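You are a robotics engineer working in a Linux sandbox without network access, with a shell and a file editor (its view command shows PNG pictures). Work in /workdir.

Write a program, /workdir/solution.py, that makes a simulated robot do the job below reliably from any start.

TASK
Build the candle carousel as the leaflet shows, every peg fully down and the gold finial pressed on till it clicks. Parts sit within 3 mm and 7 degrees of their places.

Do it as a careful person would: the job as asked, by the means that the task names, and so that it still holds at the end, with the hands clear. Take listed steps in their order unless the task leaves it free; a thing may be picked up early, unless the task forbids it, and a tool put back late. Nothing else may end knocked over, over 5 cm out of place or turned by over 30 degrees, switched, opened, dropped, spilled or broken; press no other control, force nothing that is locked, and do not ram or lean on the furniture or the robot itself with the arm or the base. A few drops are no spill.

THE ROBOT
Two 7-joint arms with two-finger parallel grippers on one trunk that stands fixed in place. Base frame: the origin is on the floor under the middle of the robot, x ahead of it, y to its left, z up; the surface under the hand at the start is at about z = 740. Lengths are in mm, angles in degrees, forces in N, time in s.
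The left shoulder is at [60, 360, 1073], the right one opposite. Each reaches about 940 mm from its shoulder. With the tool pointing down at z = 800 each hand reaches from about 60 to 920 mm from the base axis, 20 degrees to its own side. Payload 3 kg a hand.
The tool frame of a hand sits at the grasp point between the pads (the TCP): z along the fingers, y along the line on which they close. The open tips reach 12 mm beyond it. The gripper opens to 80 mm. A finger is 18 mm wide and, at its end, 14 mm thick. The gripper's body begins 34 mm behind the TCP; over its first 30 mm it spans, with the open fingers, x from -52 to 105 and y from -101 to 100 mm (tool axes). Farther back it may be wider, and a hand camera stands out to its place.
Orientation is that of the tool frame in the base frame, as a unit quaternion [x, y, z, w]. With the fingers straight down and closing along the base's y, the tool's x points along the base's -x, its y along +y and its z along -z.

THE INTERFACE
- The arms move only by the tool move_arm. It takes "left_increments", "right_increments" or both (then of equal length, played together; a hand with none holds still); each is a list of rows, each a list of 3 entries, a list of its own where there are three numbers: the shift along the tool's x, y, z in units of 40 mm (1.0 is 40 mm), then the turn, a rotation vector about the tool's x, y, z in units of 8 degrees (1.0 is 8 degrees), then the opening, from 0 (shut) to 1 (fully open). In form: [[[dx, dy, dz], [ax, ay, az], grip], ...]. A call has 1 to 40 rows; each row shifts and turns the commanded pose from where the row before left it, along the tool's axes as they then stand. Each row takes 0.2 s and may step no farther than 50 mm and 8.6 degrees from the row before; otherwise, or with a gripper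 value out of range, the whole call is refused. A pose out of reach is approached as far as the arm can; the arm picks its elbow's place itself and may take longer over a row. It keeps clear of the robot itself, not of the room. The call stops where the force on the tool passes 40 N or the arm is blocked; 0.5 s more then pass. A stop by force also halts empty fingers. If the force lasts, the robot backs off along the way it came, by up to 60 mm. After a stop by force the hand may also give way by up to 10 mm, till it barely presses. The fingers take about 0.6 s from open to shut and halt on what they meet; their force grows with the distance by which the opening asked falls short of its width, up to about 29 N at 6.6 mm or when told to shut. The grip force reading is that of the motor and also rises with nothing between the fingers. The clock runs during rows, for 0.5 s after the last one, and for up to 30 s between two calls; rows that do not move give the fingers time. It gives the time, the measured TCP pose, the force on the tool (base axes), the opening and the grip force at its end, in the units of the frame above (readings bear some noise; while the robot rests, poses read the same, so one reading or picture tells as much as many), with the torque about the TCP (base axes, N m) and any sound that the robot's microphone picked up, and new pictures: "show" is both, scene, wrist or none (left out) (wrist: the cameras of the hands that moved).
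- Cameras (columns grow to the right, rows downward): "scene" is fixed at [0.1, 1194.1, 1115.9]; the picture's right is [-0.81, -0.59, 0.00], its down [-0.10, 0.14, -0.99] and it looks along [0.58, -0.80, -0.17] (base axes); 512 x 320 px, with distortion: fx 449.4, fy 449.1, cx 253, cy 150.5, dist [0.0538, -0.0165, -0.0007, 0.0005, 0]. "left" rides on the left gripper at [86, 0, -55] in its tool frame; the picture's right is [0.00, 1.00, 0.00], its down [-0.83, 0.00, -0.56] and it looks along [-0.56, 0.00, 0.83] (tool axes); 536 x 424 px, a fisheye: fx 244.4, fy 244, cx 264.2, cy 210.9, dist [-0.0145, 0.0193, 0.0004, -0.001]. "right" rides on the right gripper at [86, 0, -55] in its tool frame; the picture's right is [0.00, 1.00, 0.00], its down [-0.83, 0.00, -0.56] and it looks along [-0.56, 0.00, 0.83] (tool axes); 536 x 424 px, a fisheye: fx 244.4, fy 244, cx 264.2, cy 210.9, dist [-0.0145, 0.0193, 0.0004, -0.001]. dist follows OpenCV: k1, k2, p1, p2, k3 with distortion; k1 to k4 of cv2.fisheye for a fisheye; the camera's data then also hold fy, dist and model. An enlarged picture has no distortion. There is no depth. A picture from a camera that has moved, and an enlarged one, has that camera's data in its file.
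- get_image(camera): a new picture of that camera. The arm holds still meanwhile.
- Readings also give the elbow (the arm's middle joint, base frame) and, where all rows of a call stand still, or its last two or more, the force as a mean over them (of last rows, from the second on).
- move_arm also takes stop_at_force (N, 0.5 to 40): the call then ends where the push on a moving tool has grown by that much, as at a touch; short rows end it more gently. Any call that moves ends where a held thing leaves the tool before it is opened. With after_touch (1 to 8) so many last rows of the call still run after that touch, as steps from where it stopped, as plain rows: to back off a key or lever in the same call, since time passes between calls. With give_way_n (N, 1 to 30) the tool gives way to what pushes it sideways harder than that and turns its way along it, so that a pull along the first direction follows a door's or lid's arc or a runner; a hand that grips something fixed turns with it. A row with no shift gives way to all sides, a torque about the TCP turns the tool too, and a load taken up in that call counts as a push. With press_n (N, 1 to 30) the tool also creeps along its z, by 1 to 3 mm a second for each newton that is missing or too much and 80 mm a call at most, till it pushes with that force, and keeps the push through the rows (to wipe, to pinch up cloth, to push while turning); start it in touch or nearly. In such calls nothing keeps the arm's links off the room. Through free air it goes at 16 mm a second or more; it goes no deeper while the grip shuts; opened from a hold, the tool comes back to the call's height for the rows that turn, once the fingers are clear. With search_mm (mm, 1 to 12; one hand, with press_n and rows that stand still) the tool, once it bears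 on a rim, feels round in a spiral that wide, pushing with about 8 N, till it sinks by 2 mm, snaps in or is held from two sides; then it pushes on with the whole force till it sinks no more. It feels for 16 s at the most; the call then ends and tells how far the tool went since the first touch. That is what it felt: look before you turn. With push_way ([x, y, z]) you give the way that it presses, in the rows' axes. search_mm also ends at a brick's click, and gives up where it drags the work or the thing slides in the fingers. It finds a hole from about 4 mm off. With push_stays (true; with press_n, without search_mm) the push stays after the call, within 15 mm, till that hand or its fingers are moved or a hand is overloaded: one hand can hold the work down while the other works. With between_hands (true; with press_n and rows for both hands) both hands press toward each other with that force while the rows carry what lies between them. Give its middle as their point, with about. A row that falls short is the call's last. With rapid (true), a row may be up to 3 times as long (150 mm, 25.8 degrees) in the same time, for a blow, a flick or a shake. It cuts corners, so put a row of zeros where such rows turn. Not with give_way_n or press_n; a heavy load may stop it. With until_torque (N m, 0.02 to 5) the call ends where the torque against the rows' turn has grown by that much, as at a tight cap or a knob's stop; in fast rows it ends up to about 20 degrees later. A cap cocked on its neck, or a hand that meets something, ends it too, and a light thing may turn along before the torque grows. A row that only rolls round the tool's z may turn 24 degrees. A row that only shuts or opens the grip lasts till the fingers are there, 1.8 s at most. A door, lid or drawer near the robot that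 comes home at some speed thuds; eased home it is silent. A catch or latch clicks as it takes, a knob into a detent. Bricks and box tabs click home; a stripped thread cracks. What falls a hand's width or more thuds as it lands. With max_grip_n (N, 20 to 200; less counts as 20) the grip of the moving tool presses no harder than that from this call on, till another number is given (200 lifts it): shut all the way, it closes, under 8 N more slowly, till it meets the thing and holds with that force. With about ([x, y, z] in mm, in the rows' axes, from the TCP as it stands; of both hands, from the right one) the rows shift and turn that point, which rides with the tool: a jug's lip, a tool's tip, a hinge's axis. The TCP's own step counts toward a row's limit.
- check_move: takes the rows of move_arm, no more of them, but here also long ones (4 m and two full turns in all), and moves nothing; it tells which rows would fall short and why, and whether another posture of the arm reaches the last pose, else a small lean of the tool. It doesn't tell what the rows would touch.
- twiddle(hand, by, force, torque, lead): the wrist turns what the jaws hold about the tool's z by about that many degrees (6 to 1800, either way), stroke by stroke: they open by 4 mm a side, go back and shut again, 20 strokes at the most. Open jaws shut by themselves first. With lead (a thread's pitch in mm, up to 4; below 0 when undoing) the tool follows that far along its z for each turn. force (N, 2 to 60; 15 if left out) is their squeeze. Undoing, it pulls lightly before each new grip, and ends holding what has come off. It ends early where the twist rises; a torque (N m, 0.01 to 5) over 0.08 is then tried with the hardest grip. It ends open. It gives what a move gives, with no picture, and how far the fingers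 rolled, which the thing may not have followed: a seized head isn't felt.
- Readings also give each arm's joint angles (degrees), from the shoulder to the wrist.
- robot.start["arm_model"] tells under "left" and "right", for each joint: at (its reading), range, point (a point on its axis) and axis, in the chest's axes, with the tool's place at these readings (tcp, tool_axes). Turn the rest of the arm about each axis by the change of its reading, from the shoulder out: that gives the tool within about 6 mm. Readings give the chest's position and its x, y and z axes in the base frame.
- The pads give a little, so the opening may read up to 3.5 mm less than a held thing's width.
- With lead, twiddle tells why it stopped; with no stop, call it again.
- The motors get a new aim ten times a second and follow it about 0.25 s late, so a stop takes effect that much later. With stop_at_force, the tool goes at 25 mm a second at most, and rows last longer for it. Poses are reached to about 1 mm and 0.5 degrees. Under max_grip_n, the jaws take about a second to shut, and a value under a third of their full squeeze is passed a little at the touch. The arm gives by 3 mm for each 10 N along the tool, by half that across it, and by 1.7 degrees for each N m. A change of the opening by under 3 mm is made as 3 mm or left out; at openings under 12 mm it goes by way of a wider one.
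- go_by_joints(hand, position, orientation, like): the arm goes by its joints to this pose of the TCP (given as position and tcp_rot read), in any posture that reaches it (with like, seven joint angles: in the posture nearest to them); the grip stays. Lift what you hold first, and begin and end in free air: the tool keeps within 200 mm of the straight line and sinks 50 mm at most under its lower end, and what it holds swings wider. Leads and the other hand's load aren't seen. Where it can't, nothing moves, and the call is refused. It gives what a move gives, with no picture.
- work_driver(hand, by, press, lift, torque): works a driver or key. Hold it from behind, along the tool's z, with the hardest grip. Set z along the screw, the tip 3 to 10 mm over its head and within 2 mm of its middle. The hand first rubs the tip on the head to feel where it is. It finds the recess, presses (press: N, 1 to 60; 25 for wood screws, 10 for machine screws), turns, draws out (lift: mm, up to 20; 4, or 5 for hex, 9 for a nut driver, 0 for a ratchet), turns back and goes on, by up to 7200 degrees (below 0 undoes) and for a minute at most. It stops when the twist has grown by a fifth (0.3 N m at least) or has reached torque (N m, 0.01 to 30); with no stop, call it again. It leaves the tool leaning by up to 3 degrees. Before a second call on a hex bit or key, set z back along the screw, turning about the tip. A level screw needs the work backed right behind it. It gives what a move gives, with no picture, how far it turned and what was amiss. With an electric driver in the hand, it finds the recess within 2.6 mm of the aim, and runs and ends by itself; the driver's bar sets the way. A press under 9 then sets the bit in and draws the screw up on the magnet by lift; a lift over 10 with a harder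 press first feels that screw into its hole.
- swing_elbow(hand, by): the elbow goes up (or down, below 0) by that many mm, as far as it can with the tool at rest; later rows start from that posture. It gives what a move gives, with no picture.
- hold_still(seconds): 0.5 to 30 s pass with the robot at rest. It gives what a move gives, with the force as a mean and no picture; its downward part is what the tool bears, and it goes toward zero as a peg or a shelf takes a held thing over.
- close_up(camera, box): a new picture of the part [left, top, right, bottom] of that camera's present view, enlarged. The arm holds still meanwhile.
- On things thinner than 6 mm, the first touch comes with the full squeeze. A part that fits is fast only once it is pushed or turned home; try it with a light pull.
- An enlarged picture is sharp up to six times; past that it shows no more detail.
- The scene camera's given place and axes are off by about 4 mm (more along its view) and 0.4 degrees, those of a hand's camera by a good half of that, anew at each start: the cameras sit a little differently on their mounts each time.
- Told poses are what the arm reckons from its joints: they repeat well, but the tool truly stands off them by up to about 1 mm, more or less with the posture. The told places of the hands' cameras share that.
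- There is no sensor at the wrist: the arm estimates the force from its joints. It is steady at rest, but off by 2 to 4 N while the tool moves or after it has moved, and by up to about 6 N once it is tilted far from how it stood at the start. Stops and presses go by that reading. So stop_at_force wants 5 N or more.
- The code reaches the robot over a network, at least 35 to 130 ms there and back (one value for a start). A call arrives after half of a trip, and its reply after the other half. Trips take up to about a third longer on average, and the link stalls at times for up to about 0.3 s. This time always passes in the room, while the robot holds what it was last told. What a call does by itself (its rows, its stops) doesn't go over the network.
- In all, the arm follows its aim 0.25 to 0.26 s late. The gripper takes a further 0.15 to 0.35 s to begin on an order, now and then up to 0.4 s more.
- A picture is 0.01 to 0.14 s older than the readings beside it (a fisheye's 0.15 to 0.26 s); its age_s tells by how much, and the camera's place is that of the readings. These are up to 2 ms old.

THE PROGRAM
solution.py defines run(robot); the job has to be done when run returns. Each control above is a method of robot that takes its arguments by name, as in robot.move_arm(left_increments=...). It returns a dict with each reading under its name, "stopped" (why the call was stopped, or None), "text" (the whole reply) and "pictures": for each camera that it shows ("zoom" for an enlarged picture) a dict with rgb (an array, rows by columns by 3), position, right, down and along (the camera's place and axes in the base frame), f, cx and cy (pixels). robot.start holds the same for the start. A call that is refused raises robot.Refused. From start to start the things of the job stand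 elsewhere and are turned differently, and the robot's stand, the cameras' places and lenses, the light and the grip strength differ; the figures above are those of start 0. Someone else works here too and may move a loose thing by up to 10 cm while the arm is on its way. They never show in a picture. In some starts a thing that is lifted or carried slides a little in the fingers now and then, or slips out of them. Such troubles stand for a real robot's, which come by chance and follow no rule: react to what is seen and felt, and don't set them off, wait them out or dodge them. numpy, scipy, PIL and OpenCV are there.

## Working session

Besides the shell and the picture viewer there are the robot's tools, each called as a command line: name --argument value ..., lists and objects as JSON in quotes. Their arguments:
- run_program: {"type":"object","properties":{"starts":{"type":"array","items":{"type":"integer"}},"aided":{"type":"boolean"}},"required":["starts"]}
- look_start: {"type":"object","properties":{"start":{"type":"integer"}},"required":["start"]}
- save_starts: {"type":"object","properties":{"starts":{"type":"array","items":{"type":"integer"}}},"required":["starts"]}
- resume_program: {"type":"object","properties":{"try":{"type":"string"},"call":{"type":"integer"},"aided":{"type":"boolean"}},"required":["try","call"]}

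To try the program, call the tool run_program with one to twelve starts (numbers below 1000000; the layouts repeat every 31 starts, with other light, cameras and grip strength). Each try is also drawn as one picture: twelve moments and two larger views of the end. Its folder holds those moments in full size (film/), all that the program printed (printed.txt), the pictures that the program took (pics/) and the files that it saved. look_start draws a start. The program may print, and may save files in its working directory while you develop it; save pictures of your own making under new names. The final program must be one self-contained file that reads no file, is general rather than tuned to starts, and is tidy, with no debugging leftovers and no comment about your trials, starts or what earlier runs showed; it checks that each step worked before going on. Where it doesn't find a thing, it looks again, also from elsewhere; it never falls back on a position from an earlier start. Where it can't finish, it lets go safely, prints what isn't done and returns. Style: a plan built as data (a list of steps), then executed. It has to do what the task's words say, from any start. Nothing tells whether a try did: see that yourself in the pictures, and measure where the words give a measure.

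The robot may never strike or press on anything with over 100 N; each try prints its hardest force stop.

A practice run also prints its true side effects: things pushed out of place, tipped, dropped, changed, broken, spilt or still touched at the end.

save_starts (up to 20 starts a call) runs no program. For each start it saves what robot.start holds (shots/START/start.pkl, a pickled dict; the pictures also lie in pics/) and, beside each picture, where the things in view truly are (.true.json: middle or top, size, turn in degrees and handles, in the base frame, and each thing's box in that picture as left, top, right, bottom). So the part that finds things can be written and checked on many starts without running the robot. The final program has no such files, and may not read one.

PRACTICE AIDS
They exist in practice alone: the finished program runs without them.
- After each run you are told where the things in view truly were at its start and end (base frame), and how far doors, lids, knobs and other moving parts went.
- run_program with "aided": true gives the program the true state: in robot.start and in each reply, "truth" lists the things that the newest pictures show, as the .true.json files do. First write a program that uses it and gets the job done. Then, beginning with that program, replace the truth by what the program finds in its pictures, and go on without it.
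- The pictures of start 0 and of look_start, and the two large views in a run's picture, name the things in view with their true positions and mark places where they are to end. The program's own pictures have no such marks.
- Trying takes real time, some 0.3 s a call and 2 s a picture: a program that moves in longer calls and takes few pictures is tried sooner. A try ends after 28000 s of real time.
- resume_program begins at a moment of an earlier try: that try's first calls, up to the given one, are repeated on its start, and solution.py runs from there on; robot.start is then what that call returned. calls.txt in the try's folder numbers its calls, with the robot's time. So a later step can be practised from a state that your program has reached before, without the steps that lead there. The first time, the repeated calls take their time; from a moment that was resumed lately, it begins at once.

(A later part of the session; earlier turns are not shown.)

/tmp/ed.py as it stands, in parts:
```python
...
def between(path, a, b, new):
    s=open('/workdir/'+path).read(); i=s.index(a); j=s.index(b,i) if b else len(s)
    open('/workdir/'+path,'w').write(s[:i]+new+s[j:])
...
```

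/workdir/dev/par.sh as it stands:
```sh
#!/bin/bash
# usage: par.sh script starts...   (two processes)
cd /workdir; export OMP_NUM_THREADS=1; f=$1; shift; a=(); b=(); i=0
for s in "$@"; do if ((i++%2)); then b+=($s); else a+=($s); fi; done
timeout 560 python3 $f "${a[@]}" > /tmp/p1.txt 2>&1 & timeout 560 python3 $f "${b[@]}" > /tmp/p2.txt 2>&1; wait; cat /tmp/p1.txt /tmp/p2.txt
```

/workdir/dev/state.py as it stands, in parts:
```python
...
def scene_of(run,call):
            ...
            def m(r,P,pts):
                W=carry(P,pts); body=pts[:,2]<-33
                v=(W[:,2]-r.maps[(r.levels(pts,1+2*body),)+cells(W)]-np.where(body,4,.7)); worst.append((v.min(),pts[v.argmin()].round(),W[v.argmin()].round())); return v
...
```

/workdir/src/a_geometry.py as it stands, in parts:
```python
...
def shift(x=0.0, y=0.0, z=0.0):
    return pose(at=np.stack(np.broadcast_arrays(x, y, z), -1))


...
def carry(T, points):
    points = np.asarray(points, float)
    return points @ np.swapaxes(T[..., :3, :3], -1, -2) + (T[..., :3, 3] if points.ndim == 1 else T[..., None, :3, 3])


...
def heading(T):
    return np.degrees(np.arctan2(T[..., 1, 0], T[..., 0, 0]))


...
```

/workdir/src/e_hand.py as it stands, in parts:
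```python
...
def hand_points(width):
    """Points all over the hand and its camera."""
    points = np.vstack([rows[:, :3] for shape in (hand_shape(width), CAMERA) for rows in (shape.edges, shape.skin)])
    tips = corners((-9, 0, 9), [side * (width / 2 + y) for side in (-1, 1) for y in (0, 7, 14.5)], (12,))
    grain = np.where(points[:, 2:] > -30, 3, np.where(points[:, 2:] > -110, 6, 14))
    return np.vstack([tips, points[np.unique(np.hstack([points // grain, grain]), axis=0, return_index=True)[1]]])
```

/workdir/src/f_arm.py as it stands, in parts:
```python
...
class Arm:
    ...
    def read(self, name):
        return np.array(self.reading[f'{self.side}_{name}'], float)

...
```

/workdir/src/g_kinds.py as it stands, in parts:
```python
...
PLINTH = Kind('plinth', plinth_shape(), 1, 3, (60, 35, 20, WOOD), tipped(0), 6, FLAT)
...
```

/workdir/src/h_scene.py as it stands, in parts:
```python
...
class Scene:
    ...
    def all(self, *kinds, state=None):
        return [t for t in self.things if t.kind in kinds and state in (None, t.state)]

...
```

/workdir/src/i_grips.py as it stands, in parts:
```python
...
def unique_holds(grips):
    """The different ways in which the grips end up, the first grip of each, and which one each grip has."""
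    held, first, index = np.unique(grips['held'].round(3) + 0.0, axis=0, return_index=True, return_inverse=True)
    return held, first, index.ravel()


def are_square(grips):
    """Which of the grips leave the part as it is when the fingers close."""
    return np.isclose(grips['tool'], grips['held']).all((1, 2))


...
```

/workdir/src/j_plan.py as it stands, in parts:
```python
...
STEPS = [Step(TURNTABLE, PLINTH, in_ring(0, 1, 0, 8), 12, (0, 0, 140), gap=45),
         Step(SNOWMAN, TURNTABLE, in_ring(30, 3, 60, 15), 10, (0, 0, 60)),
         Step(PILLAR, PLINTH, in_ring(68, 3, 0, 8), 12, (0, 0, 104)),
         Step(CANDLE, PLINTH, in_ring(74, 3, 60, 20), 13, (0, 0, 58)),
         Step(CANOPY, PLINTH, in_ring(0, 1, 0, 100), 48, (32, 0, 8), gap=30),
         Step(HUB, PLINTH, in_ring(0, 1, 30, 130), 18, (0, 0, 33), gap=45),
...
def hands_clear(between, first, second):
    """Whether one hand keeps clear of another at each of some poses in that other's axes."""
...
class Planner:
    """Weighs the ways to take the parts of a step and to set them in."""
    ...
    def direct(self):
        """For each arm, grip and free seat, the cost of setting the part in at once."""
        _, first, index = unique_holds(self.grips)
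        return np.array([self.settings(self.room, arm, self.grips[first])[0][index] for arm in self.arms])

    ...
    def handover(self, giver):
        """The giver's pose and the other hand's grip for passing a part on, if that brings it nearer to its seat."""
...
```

```bash
cd /workdir; cat > /tmp/t.py <<'EOF'
exec(open('/workdir/dev/state.py').read())
for cp in (521,559,670):
    sc,arms=scene_of('025_start37',cp)
    giver=[a for a in arms if a.load][0]; P=Planner(sc,arms,STEPS[-1]); a=int(giver is arms[0])
    print(cp,giver.side,'plinth',sc.all(PLINTH)[0].T[:3,3],'seats',P.seats[:,:2,3].round().tolist(),heading(P.seats).round())
    print(' direct min per arm/seat',P.direct.min(1))
    sq=are_square(P.grips)&P.grips['firm']
    d=P.direct[a].min(1); print(' taker direct grips',np.isfinite(d[sq]).sum(),'of',sq.sum())
    t0=time.time(); w=P.handover(giver); print(time.time()-t0, w[1]['held'][:3,3],w[1]['held'][:3,2],w[1]['held'][:3,0],w[1]['width'])
    own = np.vstack([hand_points(int(giver.hold[name])) for name in ('width', 'opening')])
    for g in np.flatnonzero(sq&np.isfinite(d))[:40]:
        b=(inv(giver.hold['held'])@P.grips[g]['tool'])[None]
        print('   ',P.grips[g]['held'][:3,3],P.grips[g]['held'][:3,2],P.grips[g]['held'][:3,0],d[g].round(1),hands_clear(b,own,hand_points(int(P.grips[g]['opening']))))
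EOF
timeout 500 python3 /tmp/t.py
```

```text
521 right plinth [620.67  92.39 739.35] seats [[623.0, 74.0], [638.0, 85.0]] [-83. -23.]
 direct min per arm/seat [[0.1  0.1 ]
 [0.46 0.19]]
 taker direct grips 68 of 238
0.14220476150512695 [12.48  0.    6.93] [ 0.26  0.   -0.97] [0.97 0.   0.26] 9
    [13.  0. 13.] [ 0.  0. -1.] [-1.  0. -0.] 2.1 [False]
    [13.  0. 13.] [ 0.  0. -1.] [1. 0. 0.] 6.6 [False]
    [13.52  0.   12.93] [-0.26  0.   -0.97] [-0.97  0.    0.26] 2.3 [False]
    [13.52  0.   12.93] [-0.26  0.   -0.97] [ 0.97  0.   -0.26] 6.7 [False]
    [18.  0. 13.] [ 0.  0. -1.] [-1.  0. -0.] 2.1 [False]
    [18.  0. 13.] [ 0.  0. -1.] [1. 0. 0.] 6.6 [False]
    [18.52  0.   12.93] [-0.26  0.   -0.97] [-0.97  0.    0.26] 0.9 [False]
    [18.52  0.   12.93] [-0.26  0.   -0.97] [ 0.97  0.   -0.26] 5.2 [False]
    [19.    0.    9.73] [-0.5   0.   -0.87] [-0.87  0.    0.5 ] 7.4 [False]
    [19.    0.    9.73] [-0.5   0.   -0.87] [ 0.87  0.   -0.5 ] 6.5 [False]
    [19.    0.   12.73] [-0.5   0.   -0.87] [-0.87  0.    0.5 ] 6.4 [False]
    [19.    0.   12.73] [-0.5   0.   -0.87] [ 0.87  0.   -0.5 ] 6.0 [False]
    [22.48  0.   12.93] [ 0.26  0.   -0.97] [-0.97  0.   -0.26] 1.0 [False]
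    [23.  0.  7.] [ 0.  0. -1.] [-1.  0. -0.] 0.6 [False]
    [23.  0.  7.] [ 0.  0. -1.] [1. 0. 0.] 5.6 [False]
    [23.  0. 10.] [ 0.  0. -1.] [-1.  0. -0.] 0.6 [False]
    [23.  0. 10.] [ 0.  0. -1.] [1. 0. 0.] 5.2 [False]
    [23.  0. 13.] [ 0.  0. -1.] [-1.  0. -0.] 0.6 [False]
    [23.  0. 13.] [ 0.  0. -1.] [1. 0. 0.] 5.2 [False]
    [23.52  0.    6.93] [-0.26  0.   -0.97] [-0.97  0.    0.26] 1.5 [False]
    [23.52  0.    6.93] [-0.26  0.   -0.97] [ 0.97  0.   -0.26] 5.7 [False]
    [23.52  0.    9.93] [-0.26  0.   -0.97] [-0.97  0.    0.26] 1.5 [False]
    [23.52  0.    9.93] [-0.26  0.   -0.97] [ 0.97  0.   -0.26] 5.7 [False]
    [23.52  0.   12.93] [-0.26  0.   -0.97] [-0.97  0.    0.26] 0.5 [False]
    [23.52  0.   12.93] [-0.26  0.   -0.97] [ 0.97  0.   -0.26] 4.6 [False]
    [24.    0.    6.73] [-0.5   0.   -0.87] [ 0.87  0.   -0.5 ] 7.6 [False]
    [24.    0.    9.73] [-0.5   0.   -0.87] [-0.87  0.    0.5 ] 6.7 [False]
    [24.    0.    9.73] [-0.5   0.   -0.87] [ 0.87  0.   -0.5 ] 6.2 [False]
    [24.    0.   12.73] [-0.5   0.   -0.87] [-0.87  0.    0.5 ] 6.1 [False]
    [24.    0.   12.73] [-0.5   0.   -0.87] [ 0.87  0.   -0.5 ] 5.6 [False]
    [22.72  0.    6.98] [ 0.14  0.   -0.99] [-0.99  0.   -0.14] 1.2 [False]
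    [25.72  0.    6.98] [ 0.14  0.   -0.99] [-0.99  0.   -0.14] 0.3 [False]
    [17.72  0.    9.98] [ 0.14  0.   -0.99] [-0.99  0.   -0.14] 2.2 [False]
    [22.72  0.    9.98] [ 0.14  0.   -0.99] [-0.99  0.   -0.14] 0.7 [False]
    [25.72  0.    9.98] [ 0.14  0.   -0.99] [-0.99  0.   -0.14] 0.3 [False]
    [17.72  0.   11.98] [ 0.14  0.   -0.99] [-0.99  0.   -0.14] 2.2 [False]
    [17.72  0.   11.98] [ 0.14  0.   -0.99] [0.99 0.   0.14] 6.9 [False]
    [22.72  0.   11.98] [ 0.14  0.   -0.99] [-0.99  0.   -0.14] 0.3 [False]
    [22.72  0.   11.98] [ 0.14  0.   -0.99] [0.99 0.   0.14] 5.6 [False]
    [25.72  0.   11.98] [ 0.14  0.   -0.99] [-0.99  0.   -0.14] 0.3 [False]
559 left plinth [620.67  92.39 739.35] seats [[623.0, 74.0], [638.0, 85.0]] [-83. -23.]
 direct min per arm/seat [[0.1  0.1 ]
 [0.46 0.19]]
 taker direct grips 72 of 238
0.12700748443603516 [11.59  0.    6.41] [ 0.71  0.   -0.71] [-0.71  0.   -0.71] 9
    [13.  0. 13.] [ 0.  0. -1.] [-1.  0. -0.] 2.1 [False]
    [13.  0. 13.] [ 0.  0. -1.] [1. 0. 0.] 6.1 [False]
    [13.52  0.   12.93] [-0.26  0.   -0.97] [-0.97  0.    0.26] 2.5 [False]
    [13.52  0.   12.93] [-0.26  0.   -0.97] [ 0.97  0.   -0.26] 6.2 [False]
    [18.  0. 13.] [ 0.  0. -1.] [-1.  0. -0.] 2.1 [False]
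    [18.  0. 13.] [ 0.  0. -1.] [1. 0. 0.] 6.1 [False]
    [18.52  0.   12.93] [-0.26  0.   -0.97] [-0.97  0.    0.26] 1.3 [False]
    [18.52  0.   12.93] [-0.26  0.   -0.97] [ 0.97  0.   -0.26] 4.7 [False]
    [19.    0.    9.73] [-0.5   0.   -0.87] [-0.87  0.    0.5 ] 8.4 [False]
    [19.    0.    9.73] [-0.5   0.   -0.87] [ 0.87  0.   -0.5 ] 6.4 [False]
    [19.    0.   12.73] [-0.5   0.   -0.87] [-0.87  0.    0.5 ] 7.0 [False]
    [19.    0.   12.73] [-0.5   0.   -0.87] [ 0.87  0.   -0.5 ] 5.0 [False]
    [22.48  0.   12.93] [ 0.26  0.   -0.97] [-0.97  0.   -0.26] 0.9 [False]
    [23.  0.  7.] [ 0.  0. -1.] [-1.  0. -0.] 0.6 [False]
    [23.  0.  7.] [ 0.  0. -1.] [1. 0. 0.] 5.1 [False]
    [23.  0. 10.] [ 0.  0. -1.] [-1.  0. -0.] 0.6 [False]
    [23.  0. 10.] [ 0.  0. -1.] [1. 0. 0.] 4.6 [False]
    [23.  0. 13.] [ 0.  0. -1.] [-1.  0. -0.] 0.6 [False]
    [23.  0. 13.] [ 0.  0. -1.] [1. 0. 0.] 4.6 [False]
    [23.52  0.    6.93] [-0.26  0.   -0.97] [-0.97  0.    0.26] 1.9 [False]
    [23.52  0.    6.93] [-0.26  0.   -0.97] [ 0.97  0.   -0.26] 5.6 [False]
    [23.52  0.    9.93] [-0.26  0.   -0.97] [-0.97  0.    0.26] 1.9 [False]
    [23.52  0.    9.93] [-0.26  0.   -0.97] [ 0.97  0.   -0.26] 5.6 [False]
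    [23.52  0.   12.93] [-0.26  0.   -0.97] [-0.97  0.    0.26] 0.9 [False]
    [23.52  0.   12.93] [-0.26  0.   -0.97] [ 0.97  0.   -0.26] 4.1 [False]
    [24.    0.    6.73] [-0.5   0.   -0.87] [ 0.87  0.   -0.5 ] 6.5 [False]
    [24.    0.    9.73] [-0.5   0.   -0.87] [-0.87  0.    0.5 ] 7.3 [False]
    [24.    0.    9.73] [-0.5   0.   -0.87] [ 0.87  0.   -0.5 ] 5.0 [False]
    [24.    0.   12.73] [-0.5   0.   -0.87] [-0.87  0.    0.5 ] 6.7 [False]
    [24.    0.   12.73] [-0.5   0.   -0.87] [ 0.87  0.   -0.5 ] 4.3 [False]
    [22.72  0.    6.98] [ 0.14  0.   -0.99] [-0.99  0.   -0.14] 1.0 [False]
    [25.72  0.    6.98] [ 0.14  0.   -0.99] [-0.99  0.   -0.14] 0.3 [False]
    [17.72  0.    9.98] [ 0.14  0.   -0.99] [-0.99  0.   -0.14] 2.2 [False]
    [22.72  0.    9.98] [ 0.14  0.   -0.99] [-0.99  0.   -0.14] 0.5 [False]
    [25.72  0.    9.98] [ 0.14  0.   -0.99] [-0.99  0.   -0.14] 0.3 [False]
    [17.72  0.   11.98] [ 0.14  0.   -0.99] [-0.99  0.   -0.14] 2.2 [False]
    [17.72  0.   11.98] [ 0.14  0.   -0.99] [0.99 0.   0.14] 6.1 [False]
    [22.72  0.   11.98] [ 0.14  0.   -0.99] [-0.99  0.   -0.14] 0.5 [False]
    [22.72  0.   11.98] [ 0.14  0.   -0.99] [0.99 0.   0.14] 4.7 [False]
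    [25.72  0.   11.98] [ 0.14  0.   -0.99] [-0.99  0.   -0.14] 0.3 [False]
670 right plinth [620.67  92.39 739.35] seats [[623.0, 74.0], [638.0, 85.0]] [-83. -23.]
 direct min per arm/seat [[0.1  0.1 ]
 [0.46 0.19]]
 taker direct grips 68 of 238
0.06424808502197266 [26.28  0.   11.98] [-0.14  0.   -0.99] [-0.99  0.    0.14] 9
    [13.  0. 13.] [ 0.  0. -1.] [-1.  0. -0.] 2.1 [ True]
    [13.  0. 13.] [ 0.  0. -1.] [1. 0. 0.] 6.6 [ True]
    [13.52  0.   12.93] [-0.26  0.   -0.97] [-0.97  0.    0.26] 2.3 [ True]
    [13.52  0.   12.93] [-0.26  0.   -0.97] [ 0.97  0.   -0.26] 6.7 [ True]
    [18.  0. 13.] [ 0.  0. -1.] [-1.  0. -0.] 2.1 [ True]
    [18.  0. 13.] [ 0.  0. -1.] [1. 0. 0.] 6.6 [ True]
    [18.52  0.   12.93] [-0.26  0.   -0.97] [-0.97  0.    0.26] 0.9 [ True]
    [18.52  0.   12.93] [-0.26  0.   -0.97] [ 0.97  0.   -0.26] 5.2 [ True]
    [19.    0.    9.73] [-0.5   0.   -0.87] [-0.87  0.    0.5 ] 7.4 [False]
    [19.    0.    9.73] [-0.5   0.   -0.87] [ 0.87  0.   -0.5 ] 6.5 [False]
    [19.    0.   12.73] [-0.5   0.   -0.87] [-0.87  0.    0.5 ] 6.4 [False]
    [19.    0.   12.73] [-0.5   0.   -0.87] [ 0.87  0.   -0.5 ] 6.0 [False]
    [22.48  0.   12.93] [ 0.26  0.   -0.97] [-0.97  0.   -0.26] 1.0 [ True]
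    [23.  0.  7.] [ 0.  0. -1.] [-1.  0. -0.] 0.6 [False]
    [23.  0.  7.] [ 0.  0. -1.] [1. 0. 0.] 5.6 [False]
    [23.  0. 10.] [ 0.  0. -1.] [-1.  0. -0.] 0.6 [False]
    [23.  0. 10.] [ 0.  0. -1.] [1. 0. 0.] 5.2 [False]
    [23.  0. 13.] [ 0.  0. -1.] [-1.  0. -0.] 0.6 [ True]
    [23.  0. 13.] [ 0.  0. -1.] [1. 0. 0.] 5.2 [ True]
    [23.52  0.    6.93] [-0.26  0.   -0.97] [-0.97  0.    0.26] 1.5 [False]
    [23.52  0.    6.93] [-0.26  0.   -0.97] [ 0.97  0.   -0.26] 5.7 [False]
    [23.52  0.    9.93] [-0.26  0.   -0.97] [-0.97  0.    0.26] 1.5 [False]
    [23.52  0.    9.93] [-0.26  0.   -0.97] [ 0.97  0.   -0.26] 5.7 [False]
    [23.52  0.   12.93] [-0.26  0.   -0.97] [-0.97  0.    0.26] 0.5 [ True]
    [23.52  0.   12.93] [-0.26  0.   -0.97] [ 0.97  0.   -0.26] 4.6 [ True]
    [24.    0.    6.73] [-0.5   0.   -0.87] [ 0.87  0.   -0.5 ] 7.6 [False]
    [24.    0.    9.73] [-0.5   0.   -0.87] [-0.87  0.    0.5 ] 6.7 [False]
    [24.    0.    9.73] [-0.5   0.   -0.87] [ 0.87  0.   -0.5 ] 6.2 [False]
    [24.    0.   12.73] [-0.5   0.   -0.87] [-0.87  0.    0.5 ] 6.1 [False]
    [24.    0.   12.73] [-0.5   0.   -0.87] [ 0.87  0.   -0.5 ] 5.6 [False]
    [22.72  0.    6.98] [ 0.14  0.   -0.99] [-0.99  0.   -0.14] 1.2 [False]
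    [25.72  0.    6.98] [ 0.14  0.   -0.99] [-0.99  0.   -0.14] 0.3 [False]
    [17.72  0.    9.98] [ 0.14  0.   -0.99] [-0.99  0.   -0.14] 2.2 [False]
    [22.72  0.    9.98] [ 0.14  0.   -0.99] [-0.99  0.   -0.14] 0.7 [False]
    [25.72  0.    9.98] [ 0.14  0.   -0.99] [-0.99  0.   -0.14] 0.3 [False]
    [17.72  0.   11.98] [ 0.14  0.   -0.99] [-0.99  0.   -0.14] 2.2 [ True]
    [17.72  0.   11.98] [ 0.14  0.   -0.99] [0.99 0.   0.14] 6.9 [ True]
    [22.72  0.   11.98] [ 0.14  0.   -0.99] [-0.99  0.   -0.14] 0.3 [ True]
    [22.72  0.   11.98] [ 0.14  0.   -0.99] [0.99 0.   0.14] 5.6 [ True]
    [25.72  0.   11.98] [ 0.14  0.   -0.99] [-0.99  0.   -0.14] 0.3 [ True]
```

```bash
cd /workdir; ls /tmp/scene*.pkl; dev/par.sh dev/t_plan.py 0 1 2 4 6 10 11 13 21 23 27 29 | sed -e 's/| pill.*| vane/.. vane/'
```

```text
/tmp/scene0.pkl
/tmp/scene1.pkl
/tmp/scene10.pkl
/tmp/scene11.pkl
/tmp/scene13.pkl
/tmp/scene18.pkl
/tmp/scene19.pkl
/tmp/scene2.pkl
/tmp/scene21.pkl
/tmp/scene23.pkl
/tmp/scene27.pkl
/tmp/scene28.pkl
/tmp/scene29.pkl
/tmp/scene4.pkl
/tmp/scene6.pkl
0 [654.  48.] h117: | turn l31/30B | snow l31w19/30 r29w19/30 l45w19/45 .. vane r18w9/15 l5w9/8 l3w9/0 r18w9/15 r17w9r8^/0 SLIDE[-30.   0.] r25w9/22 16s
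2 [641. 124.] h31: | turn l29/45B | snow l30w19/30 l29w19/30 l3w23>L[717. 227.] l19w19/75B .. vane l18w9/15 l5w9/8 l9w9r16^/0 r18w9/15 r36w2r10^~>H9/8 SLIDE[-60.   0.] r5w9/8B 17s
6 [616.  95.] h7: | turn l15/15B | snow l45w19/45 l30w19/30 r30w19/30 .. vane l4w9/8 r18w9/15 r18w9/15 r16w9r16^/0 r19w2r28^~>H9/15 l18w9r22^/0 18s
11 [682.  -1.] h11: | turn l15/15B | snow l30w19/30 l30w19/30 l18w12r15~>L[683. 243.] r19w19/75B .. vane r19w9/15 r26w9/22 r19w9/15 r7w9r8^/0 r12w9/8 r5w10r8^!>L[ 737. -384.] r29w2r10^~>H9/15 15s
21 [689.  -0.] h39: | turn l30/30B | snow l30w19/30 l1w19!!>L[790. 470.] l30w19/30 CLEAR pillar[827. 433.]t90 l13w23r15~>H19/30B .. vane r18w9/15 r20w9r16^/0 r29w9r22^/15 r34w2r28^~!>L[ 735. -450.] r8w2^~>H9/15 SLIDE[-90.   0.] r18w9/15 r5w9/8 23s
27 [625.  85.] h21: | turn l15/15B | snow l30w19/30 r30w19/30 l29w12r15~>H23>L[ 577. -427.] r49w19/45 .. vane l15w9r16^/0 r12w9/8 r19w9/15 l4w9/8 r39w2r20^~!>L[ 707. -237.] r8w2^~>H9/15 r17w10r45^~>L[ 514. -289.] l12w9r22^/0 20s
1 [683.  -0.] h11: | turn l15/15B | snow l48w19/45 l31w19/30 r24w19/75B .. vane r12w9/8 r19w9/15 r12w9/8 r26w9/22 l17w10r49^~>L[638. 513.] l17w9r16^/0 SLIDE[-30.   0.] r11w9/8 16s
4 [634.  75.] h8: | turn l30/30B | snow r30w19/30 l0w23>L[597. 507.] l49w19/45 l30w60~>H19/75B .. vane l4w9/8 r18w9/15 r12w9/8 r12w9/8 l36w10r45^~>L[ 604. -239.] r12w9r22^/0 SLIDE[-30.   0.] r26w9/22 19s
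10 [631.  19.] h108: | turn l5/15B | snow r31w19/30 l30w19/30 l44w19/45 .. vane r18w9/15 l5w9/8 r18w9/15 l5w9/8 r13w2r28^~>H9/15 r17w10r45^~>L[ 708. -247.] r17w9r16^/0B 19s
13 [661. -36.] h2: | turn l15/15B | snow l30w19/30 r30w19/30 l45w19/45B .. vane r10w9/8 r12w9/8 r14w9^/8 r32w9r8^/15 r24w9/22B r18w9r8^/15 16s
23 [675. -12.] h110: | turn l15/15B | snow l45w19/45 r43w19/45 r29w19/30 .. vane r25w9/22 r18w9/15 r18w9/15 r10w9r16^/15 r19w10r15^~!>L[ 747. -374.] r29w2r10^~>H9/15 SLIDE[-30.   0.] r25w9/22 18s
29 [635.  99.] h13: | turn l15/15B | snow l29w19/30 l47w19/45 l48w19/45 .. vane l25w9/22 l3w9/0 r25w9/22 r11w9/8 r25w9/22 SLIDE[-60.   0.] r11w9/8 16s
```

```bash
cd /workdir; cat > /tmp/t.py <<'EOF'
exec(open('/workdir/dev/state.py').read())
sc,arms=scene_of('025_start37',521); P=Planner(sc,arms,STEPS[-1])
g=P.grips; held,first,index=unique_holds(g); H=g[first]; d=P.direct[0].min(1)[first]
print(len(g),len(H),(~H['firm']).sum())
def gaps(between,first,second):
    out=[]
    for fingers in (True,False):
        tree=cKDTree(first[(first[:,2]>-33)==fingers])
        dist=np.min([tree.query(carry(between@shift(z=-back),second),distance_upper_bound=60)[0] for back in (0,20,45)],0)
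        out+=[dist[:,second[:,2]>=-33].min(1),dist[:,second[:,2]<-33].min(1)]
    return np.minimum(np.array(out).T,60)
good=np.flatnonzero(d<3); ten=np.flatnonzero(~H['firm']&(H['width']==10))
for i in np.flatnonzero(~H['firm']):
    own=np.vstack([hand_points(int(H[i][n])) for n in ('width','opening')])
    G=gaps(inv(held[i])@held[good],own,hand_points(19)); m=(G-(6,18,18,18)).min(1); k=m.argmax()
    G2=gaps(inv(held[i])@held[ten],own,hand_points(20)); m2=(G2-(6,18,18,18)).min(1)
    print(held[i][:3,3],held[i][:3,2],held[i][:3,0],'best',G[k].round(),d[good[k]].round(1),'n',(m>0).sum(),((G-(6,18,18,30)).min(1)>0).sum(),'tenon',(m2>0).sum())
EOF
timeout 500 python3 /tmp/t.py
```

```text
1244 286 48
[ 86.   -12.12  -2.3 ] [0.   0.87 0.5 ] [-1.  0.  0.] best [48. 37. 35. 32.] 2.2 n 14 3 tenon 8
[86.   -9.53 -0.8 ] [0.   0.87 0.5 ] [-1.  0.  0.] best [42. 44. 34. 31.] 1.0 n 14 3 tenon 8
[86.    9.53 10.2 ] [ 0.   -0.87 -0.5 ] [-1.  0.  0.] best [47.  6.  8.  1.] 2.1 n 0 0 tenon 18
[86.   12.12 11.7 ] [ 0.   -0.87 -0.5 ] [-1.  0.  0.] best [48. 14.  9.  1.] 2.2 n 0 0 tenon 18
[ 87.   -11.89  -2.17] [-0.5   0.75  0.43] [-0.87 -0.43 -0.25] best [39. 47. 60. 54.] 1.0 n 20 18 tenon 8
[87.   -9.29 -0.67] [-0.5   0.75  0.43] [-0.87 -0.43 -0.25] best [39. 46. 60. 54.] 1.0 n 19 17 tenon 8
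[87.    9.29 10.07] [-0.5  -0.75 -0.43] [-0.87  0.43  0.25] best [39. 30. 40.  2.] 1.0 n 0 0 tenon 18
[87.   11.89 11.57] [-0.5  -0.75 -0.43] [-0.87  0.43  0.25] best [37. 18. 41.  2.] 0.3 n 0 0 tenon 18
[85.    9.29 10.07] [ 0.5  -0.75 -0.43] [-0.87 -0.43 -0.25] best [35. 11.  1.  1.] 2.2 n 0 0 tenon 0
[85.   11.89 11.57] [ 0.5  -0.75 -0.43] [-0.87 -0.43 -0.25] best [30. 15.  1.  1.] 1.0 n 0 0 tenon 0
[  0.    9.5 -10.5] [ 0. -1.  0.] [0. 0. 1.] best [ 1. 41. 17.  6.] 1.2 n 0 0 tenon 0
[  0.   -9.5 -10.5] [0. 1. 0.] [ 0.  0. -1.] best [ 1. 41. 17. 10.] 1.2 n 0 0 tenon 0
[  0.     6.76 -13.3 ] [ 0.   -0.97  0.26] [0.   0.26 0.97] best [ 4. 47. 21.  6.] 1.2 n 0 0 tenon 0
[  0.    -6.76 -13.3 ] [0.   0.97 0.26] [ 0.    0.26 -0.97] best [ 6. 48. 21. 21.] 2.1 n 0 0 tenon 0
[  0.     3.39 -15.29] [ 0.   -0.87  0.5 ] [0.   0.5  0.87] best [ 5. 46. 22.  6.] 1.8 n 0 0 tenon 0
[  0.    -3.39 -15.29] [0.   0.87 0.5 ] [ 0.    0.5  -0.87] best [ 7. 49. 25. 38.] 2.1 n 14 14 tenon 0
[  0.     0.   -16.35] [ 0.   -0.71  0.71] [0.   0.71 0.71] best [ 7. 49. 31. 20.] 0.6 n 6 0 tenon 0
[  0.     0.   -16.35] [0.   0.71 0.71] [ 0.    0.71 -0.71] best [ 7. 49. 31. 56.] 0.6 n 6 6 tenon 0
[  0.     0.   -16.39] [ 0.   -0.5   0.87] [0.   0.87 0.5 ] best [ 8. 49. 38. 51.] 2.1 n 13 13 tenon 0
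[  0.     0.   -16.39] [0.   0.5  0.87] [ 0.    0.87 -0.5 ] best [ 8. 49. 38. 60.] 2.1 n 13 13 tenon 0
[  0.     0.   -15.42] [ 0.   -0.26  0.97] [0.   0.97 0.26] best [ 5. 48. 44. 60.] 2.1 n 0 0 tenon 0
[  0.     0.   -15.42] [0.   0.26 0.97] [ 0.    0.97 -0.26] best [ 5. 48. 44. 60.] 2.1 n 0 0 tenon 0
[  0.    0.  -13.5] [0. 0. 1.] [0. 1. 0.] best [ 3. 49. 48. 60.] 2.1 n 0 0 tenon 0
[  0.    0.  -13.5] [0. 0. 1.] [ 0. -1.  0.] best [ 3. 49. 48. 60.] 2.1 n 0 0 tenon 0
[  0.     0.   -15.42] [ 0.   -0.26  0.97] [ 0.   -0.97 -0.26] best [ 5. 48. 44. 60.] 2.1 n 0 0 tenon 0
[  0.     0.   -15.42] [0.   0.26 0.97] [ 0.   -0.97  0.26] best [ 5. 48. 44. 60.] 2.1 n 0 0 tenon 0
[  0.     0.   -16.39] [ 0.   -0.5   0.87] [ 0.   -0.87 -0.5 ] best [ 8. 49. 38. 60.] 2.1 n 13 13 tenon 0
[  0.     0.   -16.39] [0.   0.5  0.87] [ 0.   -0.87  0.5 ] best [ 8. 49. 38. 51.] 2.1 n 13 13 tenon 0
[  0.     0.   -16.35] [ 0.   -0.71  0.71] [ 0.   -0.71 -0.71] best [ 7. 49. 31. 56.] 0.6 n 6 6 tenon 0
[  0.     0.   -16.35] [0.   0.71 0.71] [ 0.   -0.71  0.71] best [ 7. 49. 31. 20.] 0.6 n 6 0 tenon 0
[  0.     3.39 -15.29] [ 0.   -0.87  0.5 ] [ 0.   -0.5  -0.87] best [ 7. 49. 25. 38.] 2.1 n 14 14 tenon 0
[  0.    -3.39 -15.29] [0.   0.87 0.5 ] [ 0.   -0.5   0.87] best [ 5. 46. 22.  6.] 1.8 n 0 0 tenon 0
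[  0.     6.76 -13.3 ] [ 0.   -0.97  0.26] [ 0.   -0.26 -0.97] best [ 6. 48. 21. 21.] 2.1 n 0 0 tenon 0
[  0.    -6.76 -13.3 ] [0.   0.97 0.26] [ 0.   -0.26  0.97] best [ 4. 47. 21.  6.] 1.2 n 0 0 tenon 0
[  0.    9.5 -10.5] [ 0. -1.  0.] [ 0.  0. -1.] best [ 1. 41. 17. 10.] 1.2 n 0 0 tenon 0
[  0.   -9.5 -10.5] [0. 1. 0.] [0. 0. 1.] best [ 1. 41. 17.  6.] 1.2 n 0 0 tenon 0
[87.    9.29 10.07] [-0.5  -0.75 -0.43] [ 0.87 -0.43 -0.25] best [39. 30. 43. 26.] 1.0 n 6 0 tenon 18
[87.   11.89 11.57] [-0.5  -0.75 -0.43] [ 0.87 -0.43 -0.25] best [39. 29. 45. 26.] 1.0 n 6 0 tenon 18
[ 87.   -11.89  -2.17] [-0.5   0.75  0.43] [0.87 0.43 0.25] best [39. 47. 60. 54.] 1.0 n 20 18 tenon 8
[87.   -9.29 -0.67] [-0.5   0.75  0.43] [0.87 0.43 0.25] best [39. 46. 58. 54.] 1.0 n 18 17 tenon 8
[ 85.   -11.89  -2.17] [0.5  0.75 0.43] [ 0.87 -0.43 -0.25] best [35. 22.  2.  2.] 2.1 n 0 0 tenon 0
[85.   -9.29 -0.67] [0.5  0.75 0.43] [ 0.87 -0.43 -0.25] best [31. 23.  3.  2.] 0.6 n 0 0 tenon 0
[85.    9.29 10.07] [ 0.5  -0.75 -0.43] [0.87 0.43 0.25] best [10.  1.  1.  1.] 1.2 n 0 0 tenon 9
[85.   11.89 11.57] [ 0.5  -0.75 -0.43] [0.87 0.43 0.25] best [24.  1.  1.  1.] 0.7 n 0 0 tenon 15
[86.    9.53 10.2 ] [ 0.   -0.87 -0.5 ] [1. 0. 0.] best [42. 18.  9.  2.] 1.0 n 0 0 tenon 18
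[86.   12.12 11.7 ] [ 0.   -0.87 -0.5 ] [1. 0. 0.] best [48. 13. 12.  2.] 2.2 n 0 0 tenon 18
[ 86.   -12.12  -2.3 ] [0.   0.87 0.5 ] [1. 0. 0.] best [48. 37. 32. 32.] 2.2 n 14 3 tenon 8
[86.   -9.53 -0.8 ] [0.   0.87 0.5 ] [1. 0. 0.] best [42. 44. 30. 31.] 1.0 n 14 3 tenon 8
```

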